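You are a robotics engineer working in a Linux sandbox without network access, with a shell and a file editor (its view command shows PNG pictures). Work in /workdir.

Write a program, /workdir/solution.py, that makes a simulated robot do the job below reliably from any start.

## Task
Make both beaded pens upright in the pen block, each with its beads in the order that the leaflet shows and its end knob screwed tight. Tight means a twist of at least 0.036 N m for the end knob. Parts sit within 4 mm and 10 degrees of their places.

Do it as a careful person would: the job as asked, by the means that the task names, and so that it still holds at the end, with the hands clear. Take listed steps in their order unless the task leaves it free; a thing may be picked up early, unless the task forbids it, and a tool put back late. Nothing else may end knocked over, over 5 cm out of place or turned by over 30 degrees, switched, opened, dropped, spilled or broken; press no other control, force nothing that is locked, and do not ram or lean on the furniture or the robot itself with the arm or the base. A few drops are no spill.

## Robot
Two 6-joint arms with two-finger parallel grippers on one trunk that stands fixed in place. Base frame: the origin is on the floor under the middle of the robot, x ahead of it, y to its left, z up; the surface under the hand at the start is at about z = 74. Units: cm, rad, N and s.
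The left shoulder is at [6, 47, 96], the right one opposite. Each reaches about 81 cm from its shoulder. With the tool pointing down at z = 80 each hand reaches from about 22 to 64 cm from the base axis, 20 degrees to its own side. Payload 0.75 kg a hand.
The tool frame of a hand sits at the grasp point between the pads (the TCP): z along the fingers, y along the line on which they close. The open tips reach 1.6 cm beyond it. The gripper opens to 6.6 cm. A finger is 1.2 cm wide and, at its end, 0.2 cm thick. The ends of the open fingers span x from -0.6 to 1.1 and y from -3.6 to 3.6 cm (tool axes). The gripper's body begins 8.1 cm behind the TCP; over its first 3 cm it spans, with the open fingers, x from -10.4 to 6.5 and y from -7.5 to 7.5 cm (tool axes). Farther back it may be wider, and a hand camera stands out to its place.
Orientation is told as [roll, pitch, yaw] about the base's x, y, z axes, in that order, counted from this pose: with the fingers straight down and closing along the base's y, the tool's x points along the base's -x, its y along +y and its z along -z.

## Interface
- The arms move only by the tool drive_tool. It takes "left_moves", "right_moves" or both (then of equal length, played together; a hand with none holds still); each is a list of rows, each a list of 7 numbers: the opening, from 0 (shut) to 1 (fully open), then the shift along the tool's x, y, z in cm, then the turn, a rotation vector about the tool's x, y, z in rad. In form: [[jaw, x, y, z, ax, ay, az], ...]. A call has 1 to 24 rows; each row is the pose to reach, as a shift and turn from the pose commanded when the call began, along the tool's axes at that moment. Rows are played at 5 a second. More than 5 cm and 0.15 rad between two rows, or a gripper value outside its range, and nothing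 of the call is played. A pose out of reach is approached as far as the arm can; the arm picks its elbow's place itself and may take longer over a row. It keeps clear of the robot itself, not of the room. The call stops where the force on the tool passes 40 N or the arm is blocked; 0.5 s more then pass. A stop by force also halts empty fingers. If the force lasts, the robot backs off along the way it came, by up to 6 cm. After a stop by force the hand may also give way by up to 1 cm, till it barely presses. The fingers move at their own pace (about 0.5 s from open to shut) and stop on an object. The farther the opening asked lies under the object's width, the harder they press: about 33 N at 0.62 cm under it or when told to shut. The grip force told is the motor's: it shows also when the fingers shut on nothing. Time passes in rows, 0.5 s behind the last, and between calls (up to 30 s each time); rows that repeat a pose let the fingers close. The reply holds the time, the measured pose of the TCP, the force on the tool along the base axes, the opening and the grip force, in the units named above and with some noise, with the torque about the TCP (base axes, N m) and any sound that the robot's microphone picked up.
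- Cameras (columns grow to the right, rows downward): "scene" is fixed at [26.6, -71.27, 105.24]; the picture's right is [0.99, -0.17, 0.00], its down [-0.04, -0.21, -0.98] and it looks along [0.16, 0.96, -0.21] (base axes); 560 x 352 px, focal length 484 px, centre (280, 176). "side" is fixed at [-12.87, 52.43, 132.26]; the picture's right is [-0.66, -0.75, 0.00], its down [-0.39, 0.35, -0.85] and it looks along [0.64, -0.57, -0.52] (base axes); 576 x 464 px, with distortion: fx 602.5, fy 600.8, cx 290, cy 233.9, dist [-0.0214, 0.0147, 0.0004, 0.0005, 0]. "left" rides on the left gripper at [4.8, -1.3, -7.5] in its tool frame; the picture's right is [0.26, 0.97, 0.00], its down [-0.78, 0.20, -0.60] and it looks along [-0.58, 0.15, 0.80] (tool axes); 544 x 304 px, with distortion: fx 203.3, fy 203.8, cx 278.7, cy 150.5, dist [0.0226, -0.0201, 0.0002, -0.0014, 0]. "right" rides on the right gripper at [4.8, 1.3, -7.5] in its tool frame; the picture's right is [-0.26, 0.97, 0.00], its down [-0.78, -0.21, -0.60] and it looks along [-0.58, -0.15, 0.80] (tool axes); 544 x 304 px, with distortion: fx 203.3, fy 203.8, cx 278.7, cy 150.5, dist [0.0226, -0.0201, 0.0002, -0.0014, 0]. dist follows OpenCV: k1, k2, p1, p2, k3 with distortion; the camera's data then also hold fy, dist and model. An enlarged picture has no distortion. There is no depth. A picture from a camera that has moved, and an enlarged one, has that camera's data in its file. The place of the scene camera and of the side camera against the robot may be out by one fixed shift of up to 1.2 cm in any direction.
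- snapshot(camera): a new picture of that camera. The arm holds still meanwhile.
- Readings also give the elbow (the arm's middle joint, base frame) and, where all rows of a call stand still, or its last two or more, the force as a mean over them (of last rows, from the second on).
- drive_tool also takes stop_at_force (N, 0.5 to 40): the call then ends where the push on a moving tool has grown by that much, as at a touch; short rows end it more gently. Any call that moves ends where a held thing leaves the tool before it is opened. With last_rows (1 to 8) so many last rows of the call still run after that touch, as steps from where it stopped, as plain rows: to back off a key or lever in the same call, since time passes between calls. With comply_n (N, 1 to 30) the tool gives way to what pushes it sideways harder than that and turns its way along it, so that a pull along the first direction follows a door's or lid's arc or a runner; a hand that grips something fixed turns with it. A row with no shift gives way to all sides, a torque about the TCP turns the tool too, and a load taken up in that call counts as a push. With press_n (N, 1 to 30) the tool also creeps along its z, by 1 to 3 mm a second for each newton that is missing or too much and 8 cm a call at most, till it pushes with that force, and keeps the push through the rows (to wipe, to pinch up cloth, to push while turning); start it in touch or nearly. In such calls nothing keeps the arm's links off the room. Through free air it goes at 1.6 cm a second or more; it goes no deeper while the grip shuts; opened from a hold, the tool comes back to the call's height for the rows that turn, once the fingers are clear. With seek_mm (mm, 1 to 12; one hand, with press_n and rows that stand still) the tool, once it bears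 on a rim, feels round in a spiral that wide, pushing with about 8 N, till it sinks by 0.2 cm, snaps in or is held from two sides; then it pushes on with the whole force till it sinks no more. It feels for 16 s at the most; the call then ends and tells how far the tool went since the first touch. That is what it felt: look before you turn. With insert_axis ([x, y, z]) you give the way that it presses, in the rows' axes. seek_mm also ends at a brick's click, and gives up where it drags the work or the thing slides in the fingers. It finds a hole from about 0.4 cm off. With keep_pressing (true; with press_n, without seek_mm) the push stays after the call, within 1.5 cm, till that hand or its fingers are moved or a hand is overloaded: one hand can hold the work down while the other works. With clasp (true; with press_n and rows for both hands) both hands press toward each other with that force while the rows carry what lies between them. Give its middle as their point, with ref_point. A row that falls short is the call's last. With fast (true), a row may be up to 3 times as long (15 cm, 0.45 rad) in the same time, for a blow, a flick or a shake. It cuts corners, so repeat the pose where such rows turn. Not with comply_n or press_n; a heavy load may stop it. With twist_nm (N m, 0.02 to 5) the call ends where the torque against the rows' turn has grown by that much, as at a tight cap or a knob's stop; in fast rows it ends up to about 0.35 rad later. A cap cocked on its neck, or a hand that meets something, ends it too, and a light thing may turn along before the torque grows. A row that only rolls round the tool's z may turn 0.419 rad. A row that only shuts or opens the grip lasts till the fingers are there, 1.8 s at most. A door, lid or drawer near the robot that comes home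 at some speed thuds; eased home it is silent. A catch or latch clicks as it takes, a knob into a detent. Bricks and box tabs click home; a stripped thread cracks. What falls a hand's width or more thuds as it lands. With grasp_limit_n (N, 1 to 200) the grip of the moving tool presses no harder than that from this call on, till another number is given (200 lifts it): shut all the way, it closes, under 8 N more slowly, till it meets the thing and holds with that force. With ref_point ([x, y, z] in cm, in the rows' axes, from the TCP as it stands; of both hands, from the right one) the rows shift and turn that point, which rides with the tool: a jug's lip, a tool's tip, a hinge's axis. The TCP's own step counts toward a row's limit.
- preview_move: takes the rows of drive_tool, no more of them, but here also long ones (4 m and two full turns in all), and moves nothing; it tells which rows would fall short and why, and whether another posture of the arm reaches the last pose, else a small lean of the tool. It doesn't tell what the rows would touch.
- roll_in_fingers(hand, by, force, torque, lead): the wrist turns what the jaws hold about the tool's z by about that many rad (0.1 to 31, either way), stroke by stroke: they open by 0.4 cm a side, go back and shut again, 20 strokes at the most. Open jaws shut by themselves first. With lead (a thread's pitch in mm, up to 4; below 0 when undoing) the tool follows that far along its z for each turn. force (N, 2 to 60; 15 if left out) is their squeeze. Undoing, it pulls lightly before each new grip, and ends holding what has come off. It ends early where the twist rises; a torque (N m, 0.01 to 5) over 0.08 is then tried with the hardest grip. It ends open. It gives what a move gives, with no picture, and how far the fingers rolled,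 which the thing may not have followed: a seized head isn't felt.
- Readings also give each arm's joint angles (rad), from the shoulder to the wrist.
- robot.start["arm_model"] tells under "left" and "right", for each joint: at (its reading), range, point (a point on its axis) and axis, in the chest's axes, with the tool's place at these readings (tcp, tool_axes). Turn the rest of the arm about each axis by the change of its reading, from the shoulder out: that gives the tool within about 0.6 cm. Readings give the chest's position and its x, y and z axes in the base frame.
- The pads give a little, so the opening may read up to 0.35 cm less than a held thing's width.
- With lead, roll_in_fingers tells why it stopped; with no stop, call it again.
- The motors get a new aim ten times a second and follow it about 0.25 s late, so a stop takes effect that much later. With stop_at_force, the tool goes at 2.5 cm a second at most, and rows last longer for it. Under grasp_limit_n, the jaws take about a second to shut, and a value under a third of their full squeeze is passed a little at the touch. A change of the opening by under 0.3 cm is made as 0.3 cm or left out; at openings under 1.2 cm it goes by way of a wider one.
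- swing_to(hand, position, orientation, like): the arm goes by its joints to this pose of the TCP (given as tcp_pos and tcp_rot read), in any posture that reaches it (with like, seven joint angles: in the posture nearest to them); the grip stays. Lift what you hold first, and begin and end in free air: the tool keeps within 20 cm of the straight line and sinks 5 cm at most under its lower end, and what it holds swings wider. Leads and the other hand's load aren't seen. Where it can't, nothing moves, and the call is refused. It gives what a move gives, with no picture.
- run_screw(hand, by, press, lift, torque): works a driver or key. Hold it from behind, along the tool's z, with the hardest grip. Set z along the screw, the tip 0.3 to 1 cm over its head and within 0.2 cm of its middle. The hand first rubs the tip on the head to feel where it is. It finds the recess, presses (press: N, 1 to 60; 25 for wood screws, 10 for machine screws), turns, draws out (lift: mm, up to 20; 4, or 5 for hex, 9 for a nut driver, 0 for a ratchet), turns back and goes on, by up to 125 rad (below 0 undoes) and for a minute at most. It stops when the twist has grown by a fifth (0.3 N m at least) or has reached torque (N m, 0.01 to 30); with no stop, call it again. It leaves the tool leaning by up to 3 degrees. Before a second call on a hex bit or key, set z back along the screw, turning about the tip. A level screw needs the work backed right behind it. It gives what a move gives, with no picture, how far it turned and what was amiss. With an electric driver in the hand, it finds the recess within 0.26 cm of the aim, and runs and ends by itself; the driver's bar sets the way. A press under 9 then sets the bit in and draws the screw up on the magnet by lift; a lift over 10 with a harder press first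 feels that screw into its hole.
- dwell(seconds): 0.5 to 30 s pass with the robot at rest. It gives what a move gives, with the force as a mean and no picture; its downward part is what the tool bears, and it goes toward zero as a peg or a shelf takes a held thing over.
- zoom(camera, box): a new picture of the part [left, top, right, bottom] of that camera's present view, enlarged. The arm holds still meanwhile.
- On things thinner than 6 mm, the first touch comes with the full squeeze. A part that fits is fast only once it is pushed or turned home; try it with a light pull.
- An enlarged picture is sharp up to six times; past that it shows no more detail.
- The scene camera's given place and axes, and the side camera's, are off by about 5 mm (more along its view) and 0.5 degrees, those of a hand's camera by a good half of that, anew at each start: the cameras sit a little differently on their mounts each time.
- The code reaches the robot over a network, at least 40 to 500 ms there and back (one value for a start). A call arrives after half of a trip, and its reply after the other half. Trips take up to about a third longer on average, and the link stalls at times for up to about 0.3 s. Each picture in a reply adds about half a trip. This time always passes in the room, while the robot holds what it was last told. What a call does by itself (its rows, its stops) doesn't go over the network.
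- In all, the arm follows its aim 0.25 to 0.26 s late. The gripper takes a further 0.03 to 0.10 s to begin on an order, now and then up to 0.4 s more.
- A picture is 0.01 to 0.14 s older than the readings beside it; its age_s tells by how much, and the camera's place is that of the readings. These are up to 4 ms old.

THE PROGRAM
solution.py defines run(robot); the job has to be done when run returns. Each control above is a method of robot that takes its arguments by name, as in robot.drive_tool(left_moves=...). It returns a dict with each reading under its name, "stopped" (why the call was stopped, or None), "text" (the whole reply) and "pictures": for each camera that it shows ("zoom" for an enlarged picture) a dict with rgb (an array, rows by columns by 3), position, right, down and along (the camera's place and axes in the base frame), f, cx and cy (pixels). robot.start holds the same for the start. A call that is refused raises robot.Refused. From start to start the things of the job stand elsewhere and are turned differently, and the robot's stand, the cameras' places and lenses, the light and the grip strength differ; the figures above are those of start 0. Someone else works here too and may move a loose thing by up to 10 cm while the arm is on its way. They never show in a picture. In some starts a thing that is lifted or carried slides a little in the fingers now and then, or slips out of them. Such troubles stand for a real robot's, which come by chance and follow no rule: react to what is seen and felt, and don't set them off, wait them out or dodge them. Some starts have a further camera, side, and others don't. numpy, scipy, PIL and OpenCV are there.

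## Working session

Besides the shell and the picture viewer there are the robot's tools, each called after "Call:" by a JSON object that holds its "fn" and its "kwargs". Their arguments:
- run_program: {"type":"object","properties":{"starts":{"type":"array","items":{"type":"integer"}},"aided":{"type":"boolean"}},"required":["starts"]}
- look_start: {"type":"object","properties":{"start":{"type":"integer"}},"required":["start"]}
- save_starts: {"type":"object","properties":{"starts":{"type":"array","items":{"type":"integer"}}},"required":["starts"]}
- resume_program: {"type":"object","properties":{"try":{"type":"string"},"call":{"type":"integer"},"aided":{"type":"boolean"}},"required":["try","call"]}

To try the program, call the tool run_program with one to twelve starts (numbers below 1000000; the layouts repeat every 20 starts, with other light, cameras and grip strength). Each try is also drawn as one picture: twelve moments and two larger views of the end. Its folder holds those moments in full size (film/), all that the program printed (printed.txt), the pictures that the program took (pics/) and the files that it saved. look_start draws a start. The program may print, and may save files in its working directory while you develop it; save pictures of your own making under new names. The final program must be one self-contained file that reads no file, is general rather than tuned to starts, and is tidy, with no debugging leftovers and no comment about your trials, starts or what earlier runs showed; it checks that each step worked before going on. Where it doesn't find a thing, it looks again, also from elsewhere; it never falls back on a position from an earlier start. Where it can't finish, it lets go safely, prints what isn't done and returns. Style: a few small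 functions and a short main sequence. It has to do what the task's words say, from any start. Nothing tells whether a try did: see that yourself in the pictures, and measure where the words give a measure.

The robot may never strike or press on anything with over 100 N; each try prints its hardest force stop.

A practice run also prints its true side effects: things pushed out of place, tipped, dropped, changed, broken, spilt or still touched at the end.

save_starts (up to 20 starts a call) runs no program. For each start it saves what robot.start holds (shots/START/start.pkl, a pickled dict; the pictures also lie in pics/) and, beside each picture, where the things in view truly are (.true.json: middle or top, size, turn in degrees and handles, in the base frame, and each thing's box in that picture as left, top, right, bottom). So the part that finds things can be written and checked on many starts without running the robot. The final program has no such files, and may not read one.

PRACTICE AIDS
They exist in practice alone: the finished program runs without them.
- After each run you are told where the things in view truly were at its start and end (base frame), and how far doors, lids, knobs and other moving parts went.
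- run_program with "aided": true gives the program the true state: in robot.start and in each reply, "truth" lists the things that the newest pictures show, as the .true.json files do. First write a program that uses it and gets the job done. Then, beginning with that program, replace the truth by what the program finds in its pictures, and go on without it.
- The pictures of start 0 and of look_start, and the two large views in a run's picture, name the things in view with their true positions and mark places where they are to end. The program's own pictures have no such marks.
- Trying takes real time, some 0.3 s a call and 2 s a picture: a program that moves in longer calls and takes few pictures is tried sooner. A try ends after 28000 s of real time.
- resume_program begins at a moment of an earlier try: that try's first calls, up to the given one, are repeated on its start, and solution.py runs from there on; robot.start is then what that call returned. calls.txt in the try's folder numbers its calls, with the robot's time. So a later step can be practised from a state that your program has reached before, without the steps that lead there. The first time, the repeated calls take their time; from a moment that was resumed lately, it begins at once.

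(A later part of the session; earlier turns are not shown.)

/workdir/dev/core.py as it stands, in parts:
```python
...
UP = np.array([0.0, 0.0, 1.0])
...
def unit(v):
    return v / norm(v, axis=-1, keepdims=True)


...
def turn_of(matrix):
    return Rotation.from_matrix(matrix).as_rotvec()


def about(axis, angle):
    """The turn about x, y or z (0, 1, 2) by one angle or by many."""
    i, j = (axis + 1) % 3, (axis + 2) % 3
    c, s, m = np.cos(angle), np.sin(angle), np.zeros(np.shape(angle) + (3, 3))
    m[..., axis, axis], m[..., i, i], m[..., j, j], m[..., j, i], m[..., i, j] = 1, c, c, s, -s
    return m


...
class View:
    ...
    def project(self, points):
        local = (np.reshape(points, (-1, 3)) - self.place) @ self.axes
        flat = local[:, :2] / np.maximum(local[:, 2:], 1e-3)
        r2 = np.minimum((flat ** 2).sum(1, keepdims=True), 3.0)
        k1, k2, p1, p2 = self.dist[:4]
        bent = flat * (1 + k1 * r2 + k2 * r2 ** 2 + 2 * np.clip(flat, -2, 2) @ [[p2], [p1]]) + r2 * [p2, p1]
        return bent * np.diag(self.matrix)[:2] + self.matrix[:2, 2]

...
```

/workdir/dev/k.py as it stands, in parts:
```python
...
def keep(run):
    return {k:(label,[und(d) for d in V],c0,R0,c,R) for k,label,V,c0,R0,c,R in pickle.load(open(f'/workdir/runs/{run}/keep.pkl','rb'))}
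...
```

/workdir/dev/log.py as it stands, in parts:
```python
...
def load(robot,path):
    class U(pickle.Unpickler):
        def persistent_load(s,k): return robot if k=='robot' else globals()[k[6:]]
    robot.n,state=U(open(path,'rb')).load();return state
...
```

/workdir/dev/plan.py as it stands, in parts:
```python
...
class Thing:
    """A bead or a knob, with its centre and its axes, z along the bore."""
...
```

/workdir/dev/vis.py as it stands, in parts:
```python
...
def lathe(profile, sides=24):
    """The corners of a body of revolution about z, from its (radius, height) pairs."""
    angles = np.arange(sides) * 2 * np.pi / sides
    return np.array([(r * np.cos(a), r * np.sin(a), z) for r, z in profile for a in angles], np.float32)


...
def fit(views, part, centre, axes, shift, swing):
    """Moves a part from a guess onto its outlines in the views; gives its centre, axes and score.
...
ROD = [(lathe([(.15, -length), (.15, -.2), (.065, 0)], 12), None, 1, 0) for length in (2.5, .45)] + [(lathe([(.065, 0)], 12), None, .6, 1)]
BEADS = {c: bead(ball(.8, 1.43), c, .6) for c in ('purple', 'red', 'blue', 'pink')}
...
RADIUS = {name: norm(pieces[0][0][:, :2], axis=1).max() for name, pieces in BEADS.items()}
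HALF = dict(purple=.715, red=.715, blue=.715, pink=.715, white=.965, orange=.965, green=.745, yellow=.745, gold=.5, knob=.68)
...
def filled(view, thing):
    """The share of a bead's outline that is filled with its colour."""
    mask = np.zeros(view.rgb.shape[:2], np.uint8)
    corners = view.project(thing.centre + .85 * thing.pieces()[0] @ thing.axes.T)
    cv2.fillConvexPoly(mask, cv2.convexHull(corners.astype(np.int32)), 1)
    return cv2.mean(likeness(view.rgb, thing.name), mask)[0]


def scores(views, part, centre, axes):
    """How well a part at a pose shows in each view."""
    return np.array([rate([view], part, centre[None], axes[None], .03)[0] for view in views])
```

```bash
cd /workdir; cat > dev/an8.py <<'EOF'
import pickle,sys,glob,numpy as np
np.set_printoptions(linewidth=250,formatter={'float':lambda x:'%5.1f'%x})
for f in sorted(glob.glob(f'/workdir/runs/{sys.argv[1]}_*/servo.pkl')):
    D=pickle.load(open(f,'rb'));print(f.split('/')[-2],D[0]['arm'])
    out=[]
    for j in (0,1,2,3,4):
        up=[];dn=[];w=[]
        for d in D:
            Q=d['Q'];lag=(Q[1:,1,j]-Q[1:,0,j])*1e3;mv=np.diff(Q[:,1,j])*1e3
            up+=list(lag[mv>1.2]);dn+=list(lag[mv<-1.2])
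            if (mv>1.2).any() and (mv<-1.2).any(): w.append(lag[mv<-1.2].mean()-lag[mv>1.2].mean())
        print('  j',j,'up n%d %.1f sd %.1f'%(len(up),np.mean(up or [0]),np.std(up or [0])),' dn n%d %.1f sd %.1f'%(len(dn),np.mean(dn or [0]),np.std(dn or [0])),'band',np.array(w)[:14])
for k in sys.argv[2:]:
    d=D[int(k)];Q=d['Q'];print('var',d['var'],'lean',d['lean']);print(d['T'][1:].T*10)
    for j in (0,1,2,4): print(j,'aim',(Q[:,0,j]-Q[0,1,j])*1e3,'\n  q  ',(Q[:,1,j]-Q[0,1,j])*1e3,'sag %.1f'%(Q[0,2,j]*1e3))
EOF
dev/py dev/an8.py 043 1 3 5
```

```text
043_start0 right
  j 0 up n13 -3.1 sd 3.3  dn n16 2.4 sd 2.5 band [  7.0   6.9   5.6   4.5   9.5   7.2]
  j 1 up n70 -11.2 sd 2.8  dn n6 26.7 sd 9.1 band []
  j 2 up n121 -6.4 sd 6.0  dn n4 5.1 sd 2.9 band [  8.9  16.9  12.4  10.0]
  j 3 up n39 2.0 sd 6.0  dn n64 0.3 sd 8.1 band [  3.8   6.1]
  j 4 up n1 9.6 sd 0.0  dn n148 7.5 sd 4.2 band [  0.7]
043_start13 left
  j 0 up n14 -2.9 sd 1.1  dn n12 2.1 sd 1.2 band [  2.9   5.0   5.3   5.1   4.8]
  j 1 up n52 -3.8 sd 2.5  dn n2 24.1 sd 4.5 band [ 25.1]
  j 2 up n151 -11.9 sd 4.7  dn n1 -1.9 sd 0.0 band [ 10.5]
  j 3 up n31 0.1 sd 2.5  dn n64 4.9 sd 5.5 band [  1.8   0.4]
  j 4 up n0 0.0 sd 0.0  dn n181 10.7 sd 4.0 band []
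043_start18 left
  j 0 up n6 -4.3 sd 1.1  dn n13 1.3 sd 1.0 band [  4.5   5.0]
  j 1 up n66 -3.6 sd 2.8  dn n8 32.6 sd 2.0 band []
  j 2 up n127 -12.1 sd 5.8  dn n1 8.9 sd 0.0 band [ 14.5]
  j 3 up n34 12.4 sd 5.5  dn n35 20.8 sd 5.1 band [  3.6   4.4  -9.7]
  j 4 up n0 0.0 sd 0.0  dn n153 8.7 sd 4.8 band []
043_start2 right
  j 0 up n19 -2.4 sd 1.3  dn n21 2.3 sd 1.3 band [  4.3   4.8   4.2   4.3   4.2   2.7   4.4   4.8   3.5   4.5   2.9]
  j 1 up n67 -5.7 sd 3.2  dn n17 26.7 sd 11.7 band [ 13.0   5.1]
  j 2 up n128 -12.3 sd 7.9  dn n5 4.7 sd 8.5 band [  3.1  16.3  12.0  12.8]
  j 3 up n38 -1.6 sd 4.7  dn n62 4.0 sd 4.0 band [  3.7   4.4   3.6  -2.6   7.6]
  j 4 up n1 10.2 sd 0.0  dn n161 8.6 sd 5.7 band [  0.2]
var 1 lean 0.75
[[ -1.8  -1.3  -0.5   0.6   0.2  -0.1   0.1]
 [  0.4   0.3   0.9   1.0  -1.2  -0.1   0.3]
 [ 13.4  11.3  10.7   5.3   1.9  -1.1  -3.7]]
0 aim [  2.4   2.8   2.0  -4.5  -7.1  -0.1  -3.4] 
  q   [  0.0  -0.1  -0.1  -0.9  -5.3  -2.5  -2.6] sag -0.9
1 aim [-18.3  -8.6   2.7  12.4  14.6  18.1  22.4] 
  q   [  0.0  -1.5  -2.0   6.0   8.0  12.6  17.4] sag 10.4
2 aim [ -0.3  14.6  26.8  41.8  47.3  41.3  41.0] 
  q   [  0.0  15.7  24.8  32.0  40.7  40.7  40.1] sag -3.2
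4 aim [ -4.0 -28.0 -50.6 -72.9 -79.8 -79.1 -82.2] 
  q   [  0.0 -26.3 -45.1 -63.2 -72.8 -72.8 -73.1] sag 2.4
var 1 lean 0.45
[[  0.4  -0.3   0.3  -0.5   0.5   0.3  -0.2  -0.3]
 [ -1.9  -0.3  -0.3  -0.5   0.0   0.1  -0.2   0.4]
 [ 13.5   9.2   6.3   3.5   2.1   1.0  -0.2  -3.2]]
0 aim [  1.8   8.7   4.1   4.7   9.4   7.0   8.2   5.6] 
  q   [  0.0   3.6   3.5   3.5   5.0   5.3   4.9   5.3] sag 0.1
1 aim [-22.8 -19.2 -11.8 -10.5  -6.1  -5.3  -4.5  -0.9] 
  q   [  0.0  -1.2  -2.1  -2.4  -2.6  -2.6  -3.3  -3.2] sag 10.1
2 aim [  3.7  21.6  38.6  47.4  53.7  59.3  64.8  72.7] 
  q   [  0.0  17.3  31.0  40.7  48.0  51.9  57.2  68.6] sag -0.5
4 aim [ -0.1 -22.4 -45.8 -55.7 -67.1 -73.0 -79.4 -90.2] 
  q   [  0.0 -19.1 -40.0 -48.3 -63.5 -67.9 -72.4 -86.8] sag 0.5
var 1 lean 0.75
[[ -0.1   0.3  -0.1   0.0   0.1  -0.0   0.2]
 [ -1.2   0.4  -0.2  -0.5  -0.7  -0.3  -0.1]
 [ 14.0   8.6   5.8   1.9   0.3  -2.2  -4.7]]
0 aim [  4.1   5.0  -2.0  -0.1  -0.6   3.7   0.1] 
  q   [  0.0   4.6   1.9   2.1   1.7   2.3   2.5] sag 0.3
1 aim [  8.1  10.2  13.7  19.3  19.7  24.4  28.5] 
  q   [  0.0   5.3   5.3  12.4  12.6  16.7  21.3] sag 7.5
2 aim [ -2.8  25.4  34.7  28.4  41.9  33.9  34.0] 
  q   [  0.0  13.0  23.5  23.3  30.8  31.0  30.6] sag -2.2
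4 aim [ -6.2 -30.9 -45.2 -43.7 -55.4 -50.4 -55.8] 
  q   [  0.0 -16.4 -30.9 -31.1 -41.7 -41.5 -42.6] sag 3.3
```

```bash
cd /workdir; cat > dev/an9.py <<'EOF'
from k import *
import glob
np.set_printoptions(precision=2,suppress=True,linewidth=200)
def stub(a,b): return (lathe([(.15,-a),(.15,-b)],12),None,1,0)
for run in sorted(glob.glob('/workdir/runs/042_*')+glob.glob('/workdir/runs/033_*')):
    run=run.split('/')[-1];K=keep(run);name=None;out=[]
    for k,(label,V,c0,R0,c,R) in K.items():
        if label in BEADS: name=label
        if label=='held': cen=None
        if label=='check_through':
            v=V[0];L=HALF[name]+1.5
            part=[(lathe([(.15,-1.4),(.15,-.2),(.065,0)],12),None,1,0),ROD[1]]
            s0=fit([v],part,c0,R0,[.04,.04,.08],[.02,.02,0])
            fw=unit((c0-v.place)*[1,1,0]);r=RADIUS[name]+.15;best=[]
            for a in (-.7,-.35,0,.35,.7,np.pi-.7,np.pi-.35,np.pi,np.pi+.35,np.pi+.7):
                p=c0+r*(about(2,a)@fw);f=fit([v],part,p,np.eye(3),[.08,.08,.06],[.03,.03,0]);best.append(f[2])
            d=v.project(s0[0])[0]-v.project(c0)[0]
            out.append('%d %s el%.0f s0 %.2f s1 %.2f(%d)'%(k,name,np.degrees(np.arcsin(unit(v.place-c0)[2])),s0[2],max(best),np.argmax(best)))
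    print(run,*out,sep='\n  ')
EOF
time dev/py dev/an9.py
```

```text
033_start0
  21 purple el20 s0 0.79 s1 0.77(2)
  28 yellow el12 s0 0.73 s1 0.74(2)
  35 gold el4 s0 0.70 s1 0.71(2)
  42 blue el14 s0 0.65 s1 0.68(2)
  68 white el20 s0 0.76 s1 0.75(2)
  75 orange el9 s0 0.71 s1 0.71(2)
  87 green el24 s0 0.62 s1 0.60(1)
  94 gold el16 s0 0.75 s1 0.79(7)
033_start5
  21 purple el13 s0 0.71 s1 0.73(2)
  28 yellow el36 s0 0.68 s1 0.53(5)
  35 gold el35 s0 0.75 s1 0.76(1)
  42 blue el34 s0 0.73 s1 0.62(7)
  49 white el32 s0 0.75 s1 0.45(7)
  56 orange el8 s0 0.66 s1 0.67(3)
  77 green el24 s0 0.70 s1 0.70(3)
  84 gold el39 s0 0.64 s1 0.58(1)
  91 red el49 s0 0.55 s1 0.46(0)
  98 pink el41 s0 0.38 s1 0.56(5)
033_start8
  21 purple el34 s0 0.67 s1 0.68(3)
  28 yellow el34 s0 0.74 s1 0.62(6)
  35 gold el36 s0 0.65 s1 0.59(6)
  42 blue el36 s0 0.73 s1 0.60(7)
  49 white el35 s0 0.71 s1 0.55(7)
  56 orange el33 s0 0.70 s1 0.56(6)
  63 green el39 s0 0.50 s1 0.40(5)
  73 gold el38 s0 0.68 s1 0.61(3)
  80 red el41 s0 0.53 s1 0.52(4)
  87 pink el42 s0 0.33 s1 0.46(0)
042_start0
  21 purple el22 s0 0.47 s1 0.61(4)
042_start13
  21 purple el20 s0 0.72 s1 0.69(2)
  31 yellow el10 s0 0.64 s1 0.67(2)
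  38 gold el22 s0 0.76 s1 0.74(2)
  45 blue el12 s0 0.74 s1 0.72(7)
  52 white el20 s0 0.74 s1 0.56(6)
  59 orange el9 s0 0.66 s1 0.67(2)
  79 green el27 s0 0.62 s1 0.53(3)
  86 gold el16 s0 0.73 s1 0.70(7)
  95 red el37 s0 0.45 s1 0.56(1)
  102 pink el19 s0 0.44 s1 0.53(0)
042_start15
  21 purple el4 s0 0.64 s1 0.68(2)
  28 yellow el22 s0 0.76 s1 0.70(2)
  35 gold el8 s0 0.62 s1 0.64(2)
  42 blue el22 s0 0.79 s1 0.69(6)
  49 white el11 s0 0.57 s1 0.67(8)
  56 orange el19 s0 0.76 s1 0.74(1)
  63 green el14 s0 0.59 s1 0.62(2)
  70 gold el26 s0 0.47 s1 0.70(7)
  77 red el19 s0 0.42 s1 0.56(4)
  84 pink el29 s0 0.52 s1 0.50(0)
042_start18
  24 purple el27 s0 0.51 s1 0.41(9)
  34 yellow el14 s0 0.75 s1 0.77(1)
  41 gold el9 s0 0.66 s1 0.73(7)
  51 blue el14 s0 0.75 s1 0.75(2)
  58 white el33 s0 0.34 s1 0.61(7)
042_start2
  23 purple el25 s0 0.57 s1 0.62(0)
  30 yellow el7 s0 0.61 s1 0.61(2)
  37 gold el2 s0 0.65 s1 0.63(2)
  44 blue el5 s0 0.39 s1 0.58(3)
  54 blue el18 s0 0.40 s1 0.49(7)
  63 white el22 s0 0.76 s1 0.59(3)
042_start9
  21 purple el11 s0 0.72 s1 0.71(2)
  28 yellow el10 s0 0.67 s1 0.67(7)
  35 gold el24 s0 0.81 s1 0.75(2)
  42 blue el13 s0 0.59 s1 0.62(2)
  49 white el21 s0 0.76 s1 0.77(2)
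  56 orange el9 s0 0.58 s1 0.61(2)
  63 green el28 s0 0.66 s1 0.50(7)
  70 gold el17 s0 0.68 s1 0.69(2)
  77 red el30 s0 0.49 s1 0.47(7)
  84 pink el19 s0 0.44 s1 0.46(5)
real	1m36.487s
user	1m24.169s
sys	0m0.416s
```

```bash
cd /workdir; cat > dev/an10.py <<'EOF'
from k import *
import glob
np.set_printoptions(precision=2,suppress=True,linewidth=200)
D={}
for run in sorted(glob.glob('/workdir/runs/042_*')+glob.glob('/workdir/runs/033_*')):
    run=run.split('/')[-1];K=keep(run);name=None;last=None
    for k,(label,V,c0,R0,c,R) in K.items():
        if label in BEADS: name=label
        if label=='held' and last in BEADS:
            v=V[0];ray=unit(c0-v.place);side=unit(np.cross(UP,ray));up=np.cross(ray,side)
            c,R,s=fit([v],BEADS[name],c0,R0,.08,[.025,.025,.25]);c2,R2,s2=fit([v],BEADS[name],c0,R0,.08,[.1,.1,.25])
            t=np.degrees(turn_of(R@R0.T));t2=np.degrees(turn_of(R2@R0.T))
            kind={'purple':'round','red':'round','blue':'round','pink':'round','white':'large','orange':'large','green':'facet','yellow':'facet'}.get(name,name)
            D.setdefault(kind,[]).append([np.degrees(np.arccos(abs(ray@R0[:,2]))),t@side,t2@side,t2@unit(ray*[1,1,0]),*((c-c0)*10@np.array([side,up,ray]).T),s])
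        last=label
for k,v in D.items():
    v=np.array(v);v=v[np.argsort(v[:,0])];print(k,len(v),'obl, pitch, pitch free, roll, side, up, ray, score')
    for h in np.array_split(v,3 if len(v)>8 else 1): print('   mean',h.mean(0),' sd',h.std(0))
EOF
time dev/py dev/an10.py; grep -h "held hold" runs/04[02]_*/log.txt runs/033*/log.txt | sed 's/.*hold \[\(.*\)\] was \[\(.*\)\] turned \([0-9.]*\).*/\1 \2 \3/' | awk '{d=sqrt(($1-$4)^2+($2-$5)^2+($3-$6)^2); if(d>.15||$7>5) print d,$0}'
```

```text
round 28 obl, pitch, pitch free, roll, side, up, ray, score
   mean [45.91  0.48  0.72  0.28 -0.08  0.08  0.19  0.9 ]  sd [4.59 0.6  0.91 1.52 0.21 0.33 0.43 0.09]
   mean [56.8   2.78  3.47  0.01  0.14  0.29  0.06  0.84]  sd [3.04 1.34 1.54 1.17 0.14 0.42 0.42 0.06]
   mean [64.88  3.29  4.31  1.03  0.22  0.11  0.3   0.73]  sd [2.83 0.98 0.84 1.53 0.15 0.45 0.37 0.15]
facet 16 obl, pitch, pitch free, roll, side, up, ray, score
   mean [49.48  0.68  0.86 -0.03 -0.06 -0.18 -0.74  0.99]  sd [4.48 0.59 0.91 0.59 0.22 0.37 0.55 0.05]
   mean [57.75  2.19  2.74  0.77  0.16  0.48 -0.72  0.9 ]  sd [2.69 1.54 1.73 0.93 0.1  0.34 0.55 0.03]
   mean [64.56  2.74  3.13 -0.4   0.28  0.5  -1.31  0.93]  sd [2.29 0.34 0.28 0.63 0.15 0.34 0.5  0.08]
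gold 14 obl, pitch, pitch free, roll, side, up, ray, score
   mean [47.12  0.09  0.3   1.36 -0.08 -0.36  0.61  0.98]  sd [3.47 0.3  0.42 0.51 0.19 0.36 0.61 0.03]
   mean [60.01  1.56  1.84  0.4   0.24  0.02  0.64  1.04]  sd [3.82 0.66 0.88 0.79 0.12 0.37 0.41 0.06]
   mean [74.26 -1.12 -1.52  0.38  0.13 -0.46  0.61  0.62]  sd [5.   0.47 0.85 0.62 0.18 1.13 0.2  0.16]
large 16 obl, pitch, pitch free, roll, side, up, ray, score
   mean [48.07  1.16  1.51  0.04  0.01 -0.08  0.14  0.75]  sd [4.02 0.77 0.9  1.43 0.26 0.17 0.5  0.15]
   mean [55.41  2.43  2.83 -0.29  0.06 -0.05  0.06  0.6 ]  sd [0.66 0.28 0.35 1.47 0.12 0.26 0.31 0.08]
   mean [63.15  4.2   4.61 -0.06  0.12  0.12  0.27  0.85]  sd [0.93 0.25 0.58 0.59 0.12 0.27 0.69 0.1 ]
0.15 -1.6  -0.02  0.16 -1.49  0.    0.26 1.9
0.164317 -1.49  0.01  0.18 -1.36  0.    0.28 0.5
0.405339  0.27 -0.05  1.74 0.5  0.   1.41 6.2
0.498397  0.3  -0.04  1.73 0.62 0.   1.35 0.2
0.235372 -1.67  0.09  0.35 -1.48  0.02  0.47 1.4
0.241868 0.54 0.04 1.33 0.34 0.   1.2  1.9
0.333467  0.26 -0.3   1.41  0.3  -0.    1.27 37.3
0.234307 0.21 0.02 1.47 0.38 0.   1.31 4.2
1.17465 -0.65 -0.15  2.42 -0.02  0.    1.44 30.9
real	0m31.053s
user	0m28.797s
sys	0m0.819s
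```

```bash
cd /workdir; grep -h " seat " runs/042_*/log.txt | sed 's/.*sc \[\(.*\)\] filled \(.*\)/\1 \2/' | sort -n | head -12 | tr '\n' ';'; ls runs/042_start2/pics | grep png | awk -F_ '$1>=455 && $1<=475'; grep -n zoom runs/042_start2/calls.txt | sed -n 1,400p | awk -F: '$1>430 && $1<462'; ls runs/042_start2/pics | tail -3;  ls runs/042_start2/pics | wc -l
```

```text
0.33 0.68;0.37 0.74;0.43 0.89;0.43 0.96;0.44 0.94;0.47 0.84;0.47 0.92;0.48 0.51;0.48 0.97;0.5 0.65;0.5 0.95;0.51 0.96;464_zoom.png
466_zoom.png
431:431 762.3 s zoom
433:433 765.3 s zoom
434:434 765.6 s zoom
446:446 781.5 s zoom
450:450 785.3 s zoom
457:457 798.6 s zoom
459:459 803.0 s zoom
816_zoom.png
817_scene.json
817_scene.png
526
```

```bash
cd /workdir; python3 - <<'EOF'
import cv2,glob,numpy as np,json
F=sorted(glob.glob('runs/042_start2/pics/*.png'))
C=[l.split() for l in open('runs/042_start2/calls.txt') if 'zoom' in l or 'snapshot' in l]
print(len(F),len(C),F[:5])
off=len(F)-len(C);i=[k for k,c in enumerate(C) if c[0]=='450'][0];f=F[i+off];print(f)
cv2.imwrite('v/t.jpg',np.hstack([cv2.imread(F[i+off-1]),cv2.imread(f)]))
EOF
```

```text
263 259 ['runs/042_start2/pics/000_left.png', 'runs/042_start2/pics/000_right.png', 'runs/042_start2/pics/000_scene.png', 'runs/042_start2/pics/000_side.png', 'runs/042_start2/pics/003_left.png']
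runs/042_start2/pics/497_zoom.png
```

View /workdir/v/t.jpg

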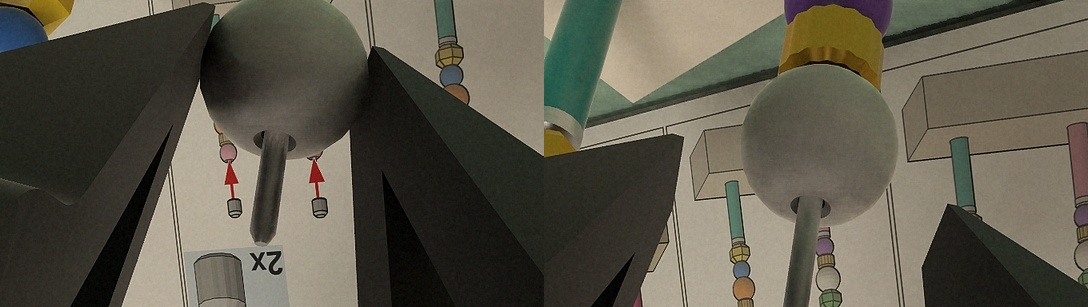

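```bash
cd /workdir; cat > dev/an9.py <<'EOF'
from k import *
import glob
np.set_printoptions(precision=2,suppress=True,linewidth=200)
BARE=[(lathe([(.15,-.3),(.15,.3)],12),None,1,0)]
pos=[];neg=[]
for run in sorted(glob.glob('/workdir/runs/042_*')+glob.glob('/workdir/runs/033_*')):
    run=run.split('/')[-1];K=keep(run);name=None;n=0
    for k,(label,V,c0,R0,c,R) in K.items():
        if label in BEADS: name=label
        if label=='seat':
            v=V[0];s=scores(V,BEADS[name][:1],c,R)[0];b=fit(V,BARE,c,R,[.1,.1,0],0)[2];pos.append((name,s,b))
            if c[2]<88:
                for nm in ('white','gold','red'):
                    p=c+(HALF[name]+HALF[nm])*R[:,2];c2,R2,s=fit(V,BEADS[nm][:1],p,R,[.25,.25,.1],[.03,.03,.5]);neg.append((nm,s,fit(V,BARE,p,R,[.1,.1,0],0)[2],filled(v,Thing(nm,c2,R2))))
for nm in sorted({p[0] for p in pos}): print('pos',nm,' '.join('%.2f/%.2f'%p[1:] for p in pos if p[0]==nm))
for nm in sorted({p[0] for p in neg}):
    a=np.array([p[1:] for p in neg if p[0]==nm]);print('neg',nm,len(a),'outline',np.percentile(a[:,0],[50,90,100]),'rod',np.percentile(a[:,1],[0,10,50]),'filled',np.percentile(a[:,2],[50,90,100]),'diff',np.percentile(a[:,0]-a[:,1],[50,90,100]))
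EOF
time dev/py dev/an9.py
```

```text
pos blue 0.52/0.11 0.60/0.17 0.66/0.19 0.55/0.10 0.66/0.11 0.52/0.11 0.56/0.09 0.42/0.10
pos gold 0.57/0.16 0.59/0.19 0.56/0.21 0.51/0.19 0.52/0.24 0.46/0.23 0.55/0.21 0.60/0.17 0.57/0.15 0.51/0.22 0.54/0.16 0.57/0.18 0.63/0.23 0.61/0.18
pos green 0.66/0.11 0.66/0.15 0.63/0.16 0.61/0.09 0.62/0.14 0.65/0.09
pos orange 0.51/0.07 0.51/0.10 0.54/0.14 0.57/0.09 0.50/0.09 0.56/0.08
pos pink 0.64/0.11 0.63/0.12 0.50/0.07 0.61/0.09 0.46/0.08
pos purple 0.46/0.09 0.50/0.09 0.58/0.11 0.49/0.08 0.57/0.09 0.33/0.09 0.47/0.11 0.42/0.09
pos red 0.52/0.18 0.64/0.16 0.52/0.15 0.43/0.13 0.47/0.11
pos white 0.27/0.05 0.61/0.08 0.47/0.11 0.50/0.06 0.37/0.07 0.47/0.05
pos yellow 0.60/0.18 0.67/0.17 0.70/0.13 0.59/0.14 0.64/0.15 0.63/0.19 0.62/0.12 0.61/0.13
neg gold 44 outline [0.2  0.26 0.47] rod [0.23 0.27 0.3 ] filled [0.   0.58 0.93] diff [-0.1  -0.02  0.21]
neg red 44 outline [0.19 0.22 0.25] rod [0.23 0.26 0.3 ] filled [0.   0.01 0.03] diff [-0.1  -0.07 -0.02]
neg white 44 outline [0.2  0.25 0.28] rod [0.19 0.25 0.31] filled [0.72 0.87 0.97] diff [-0.11 -0.01  0.05]
real	0m30.798s
user	0m29.029s
sys	0m0.944s
```

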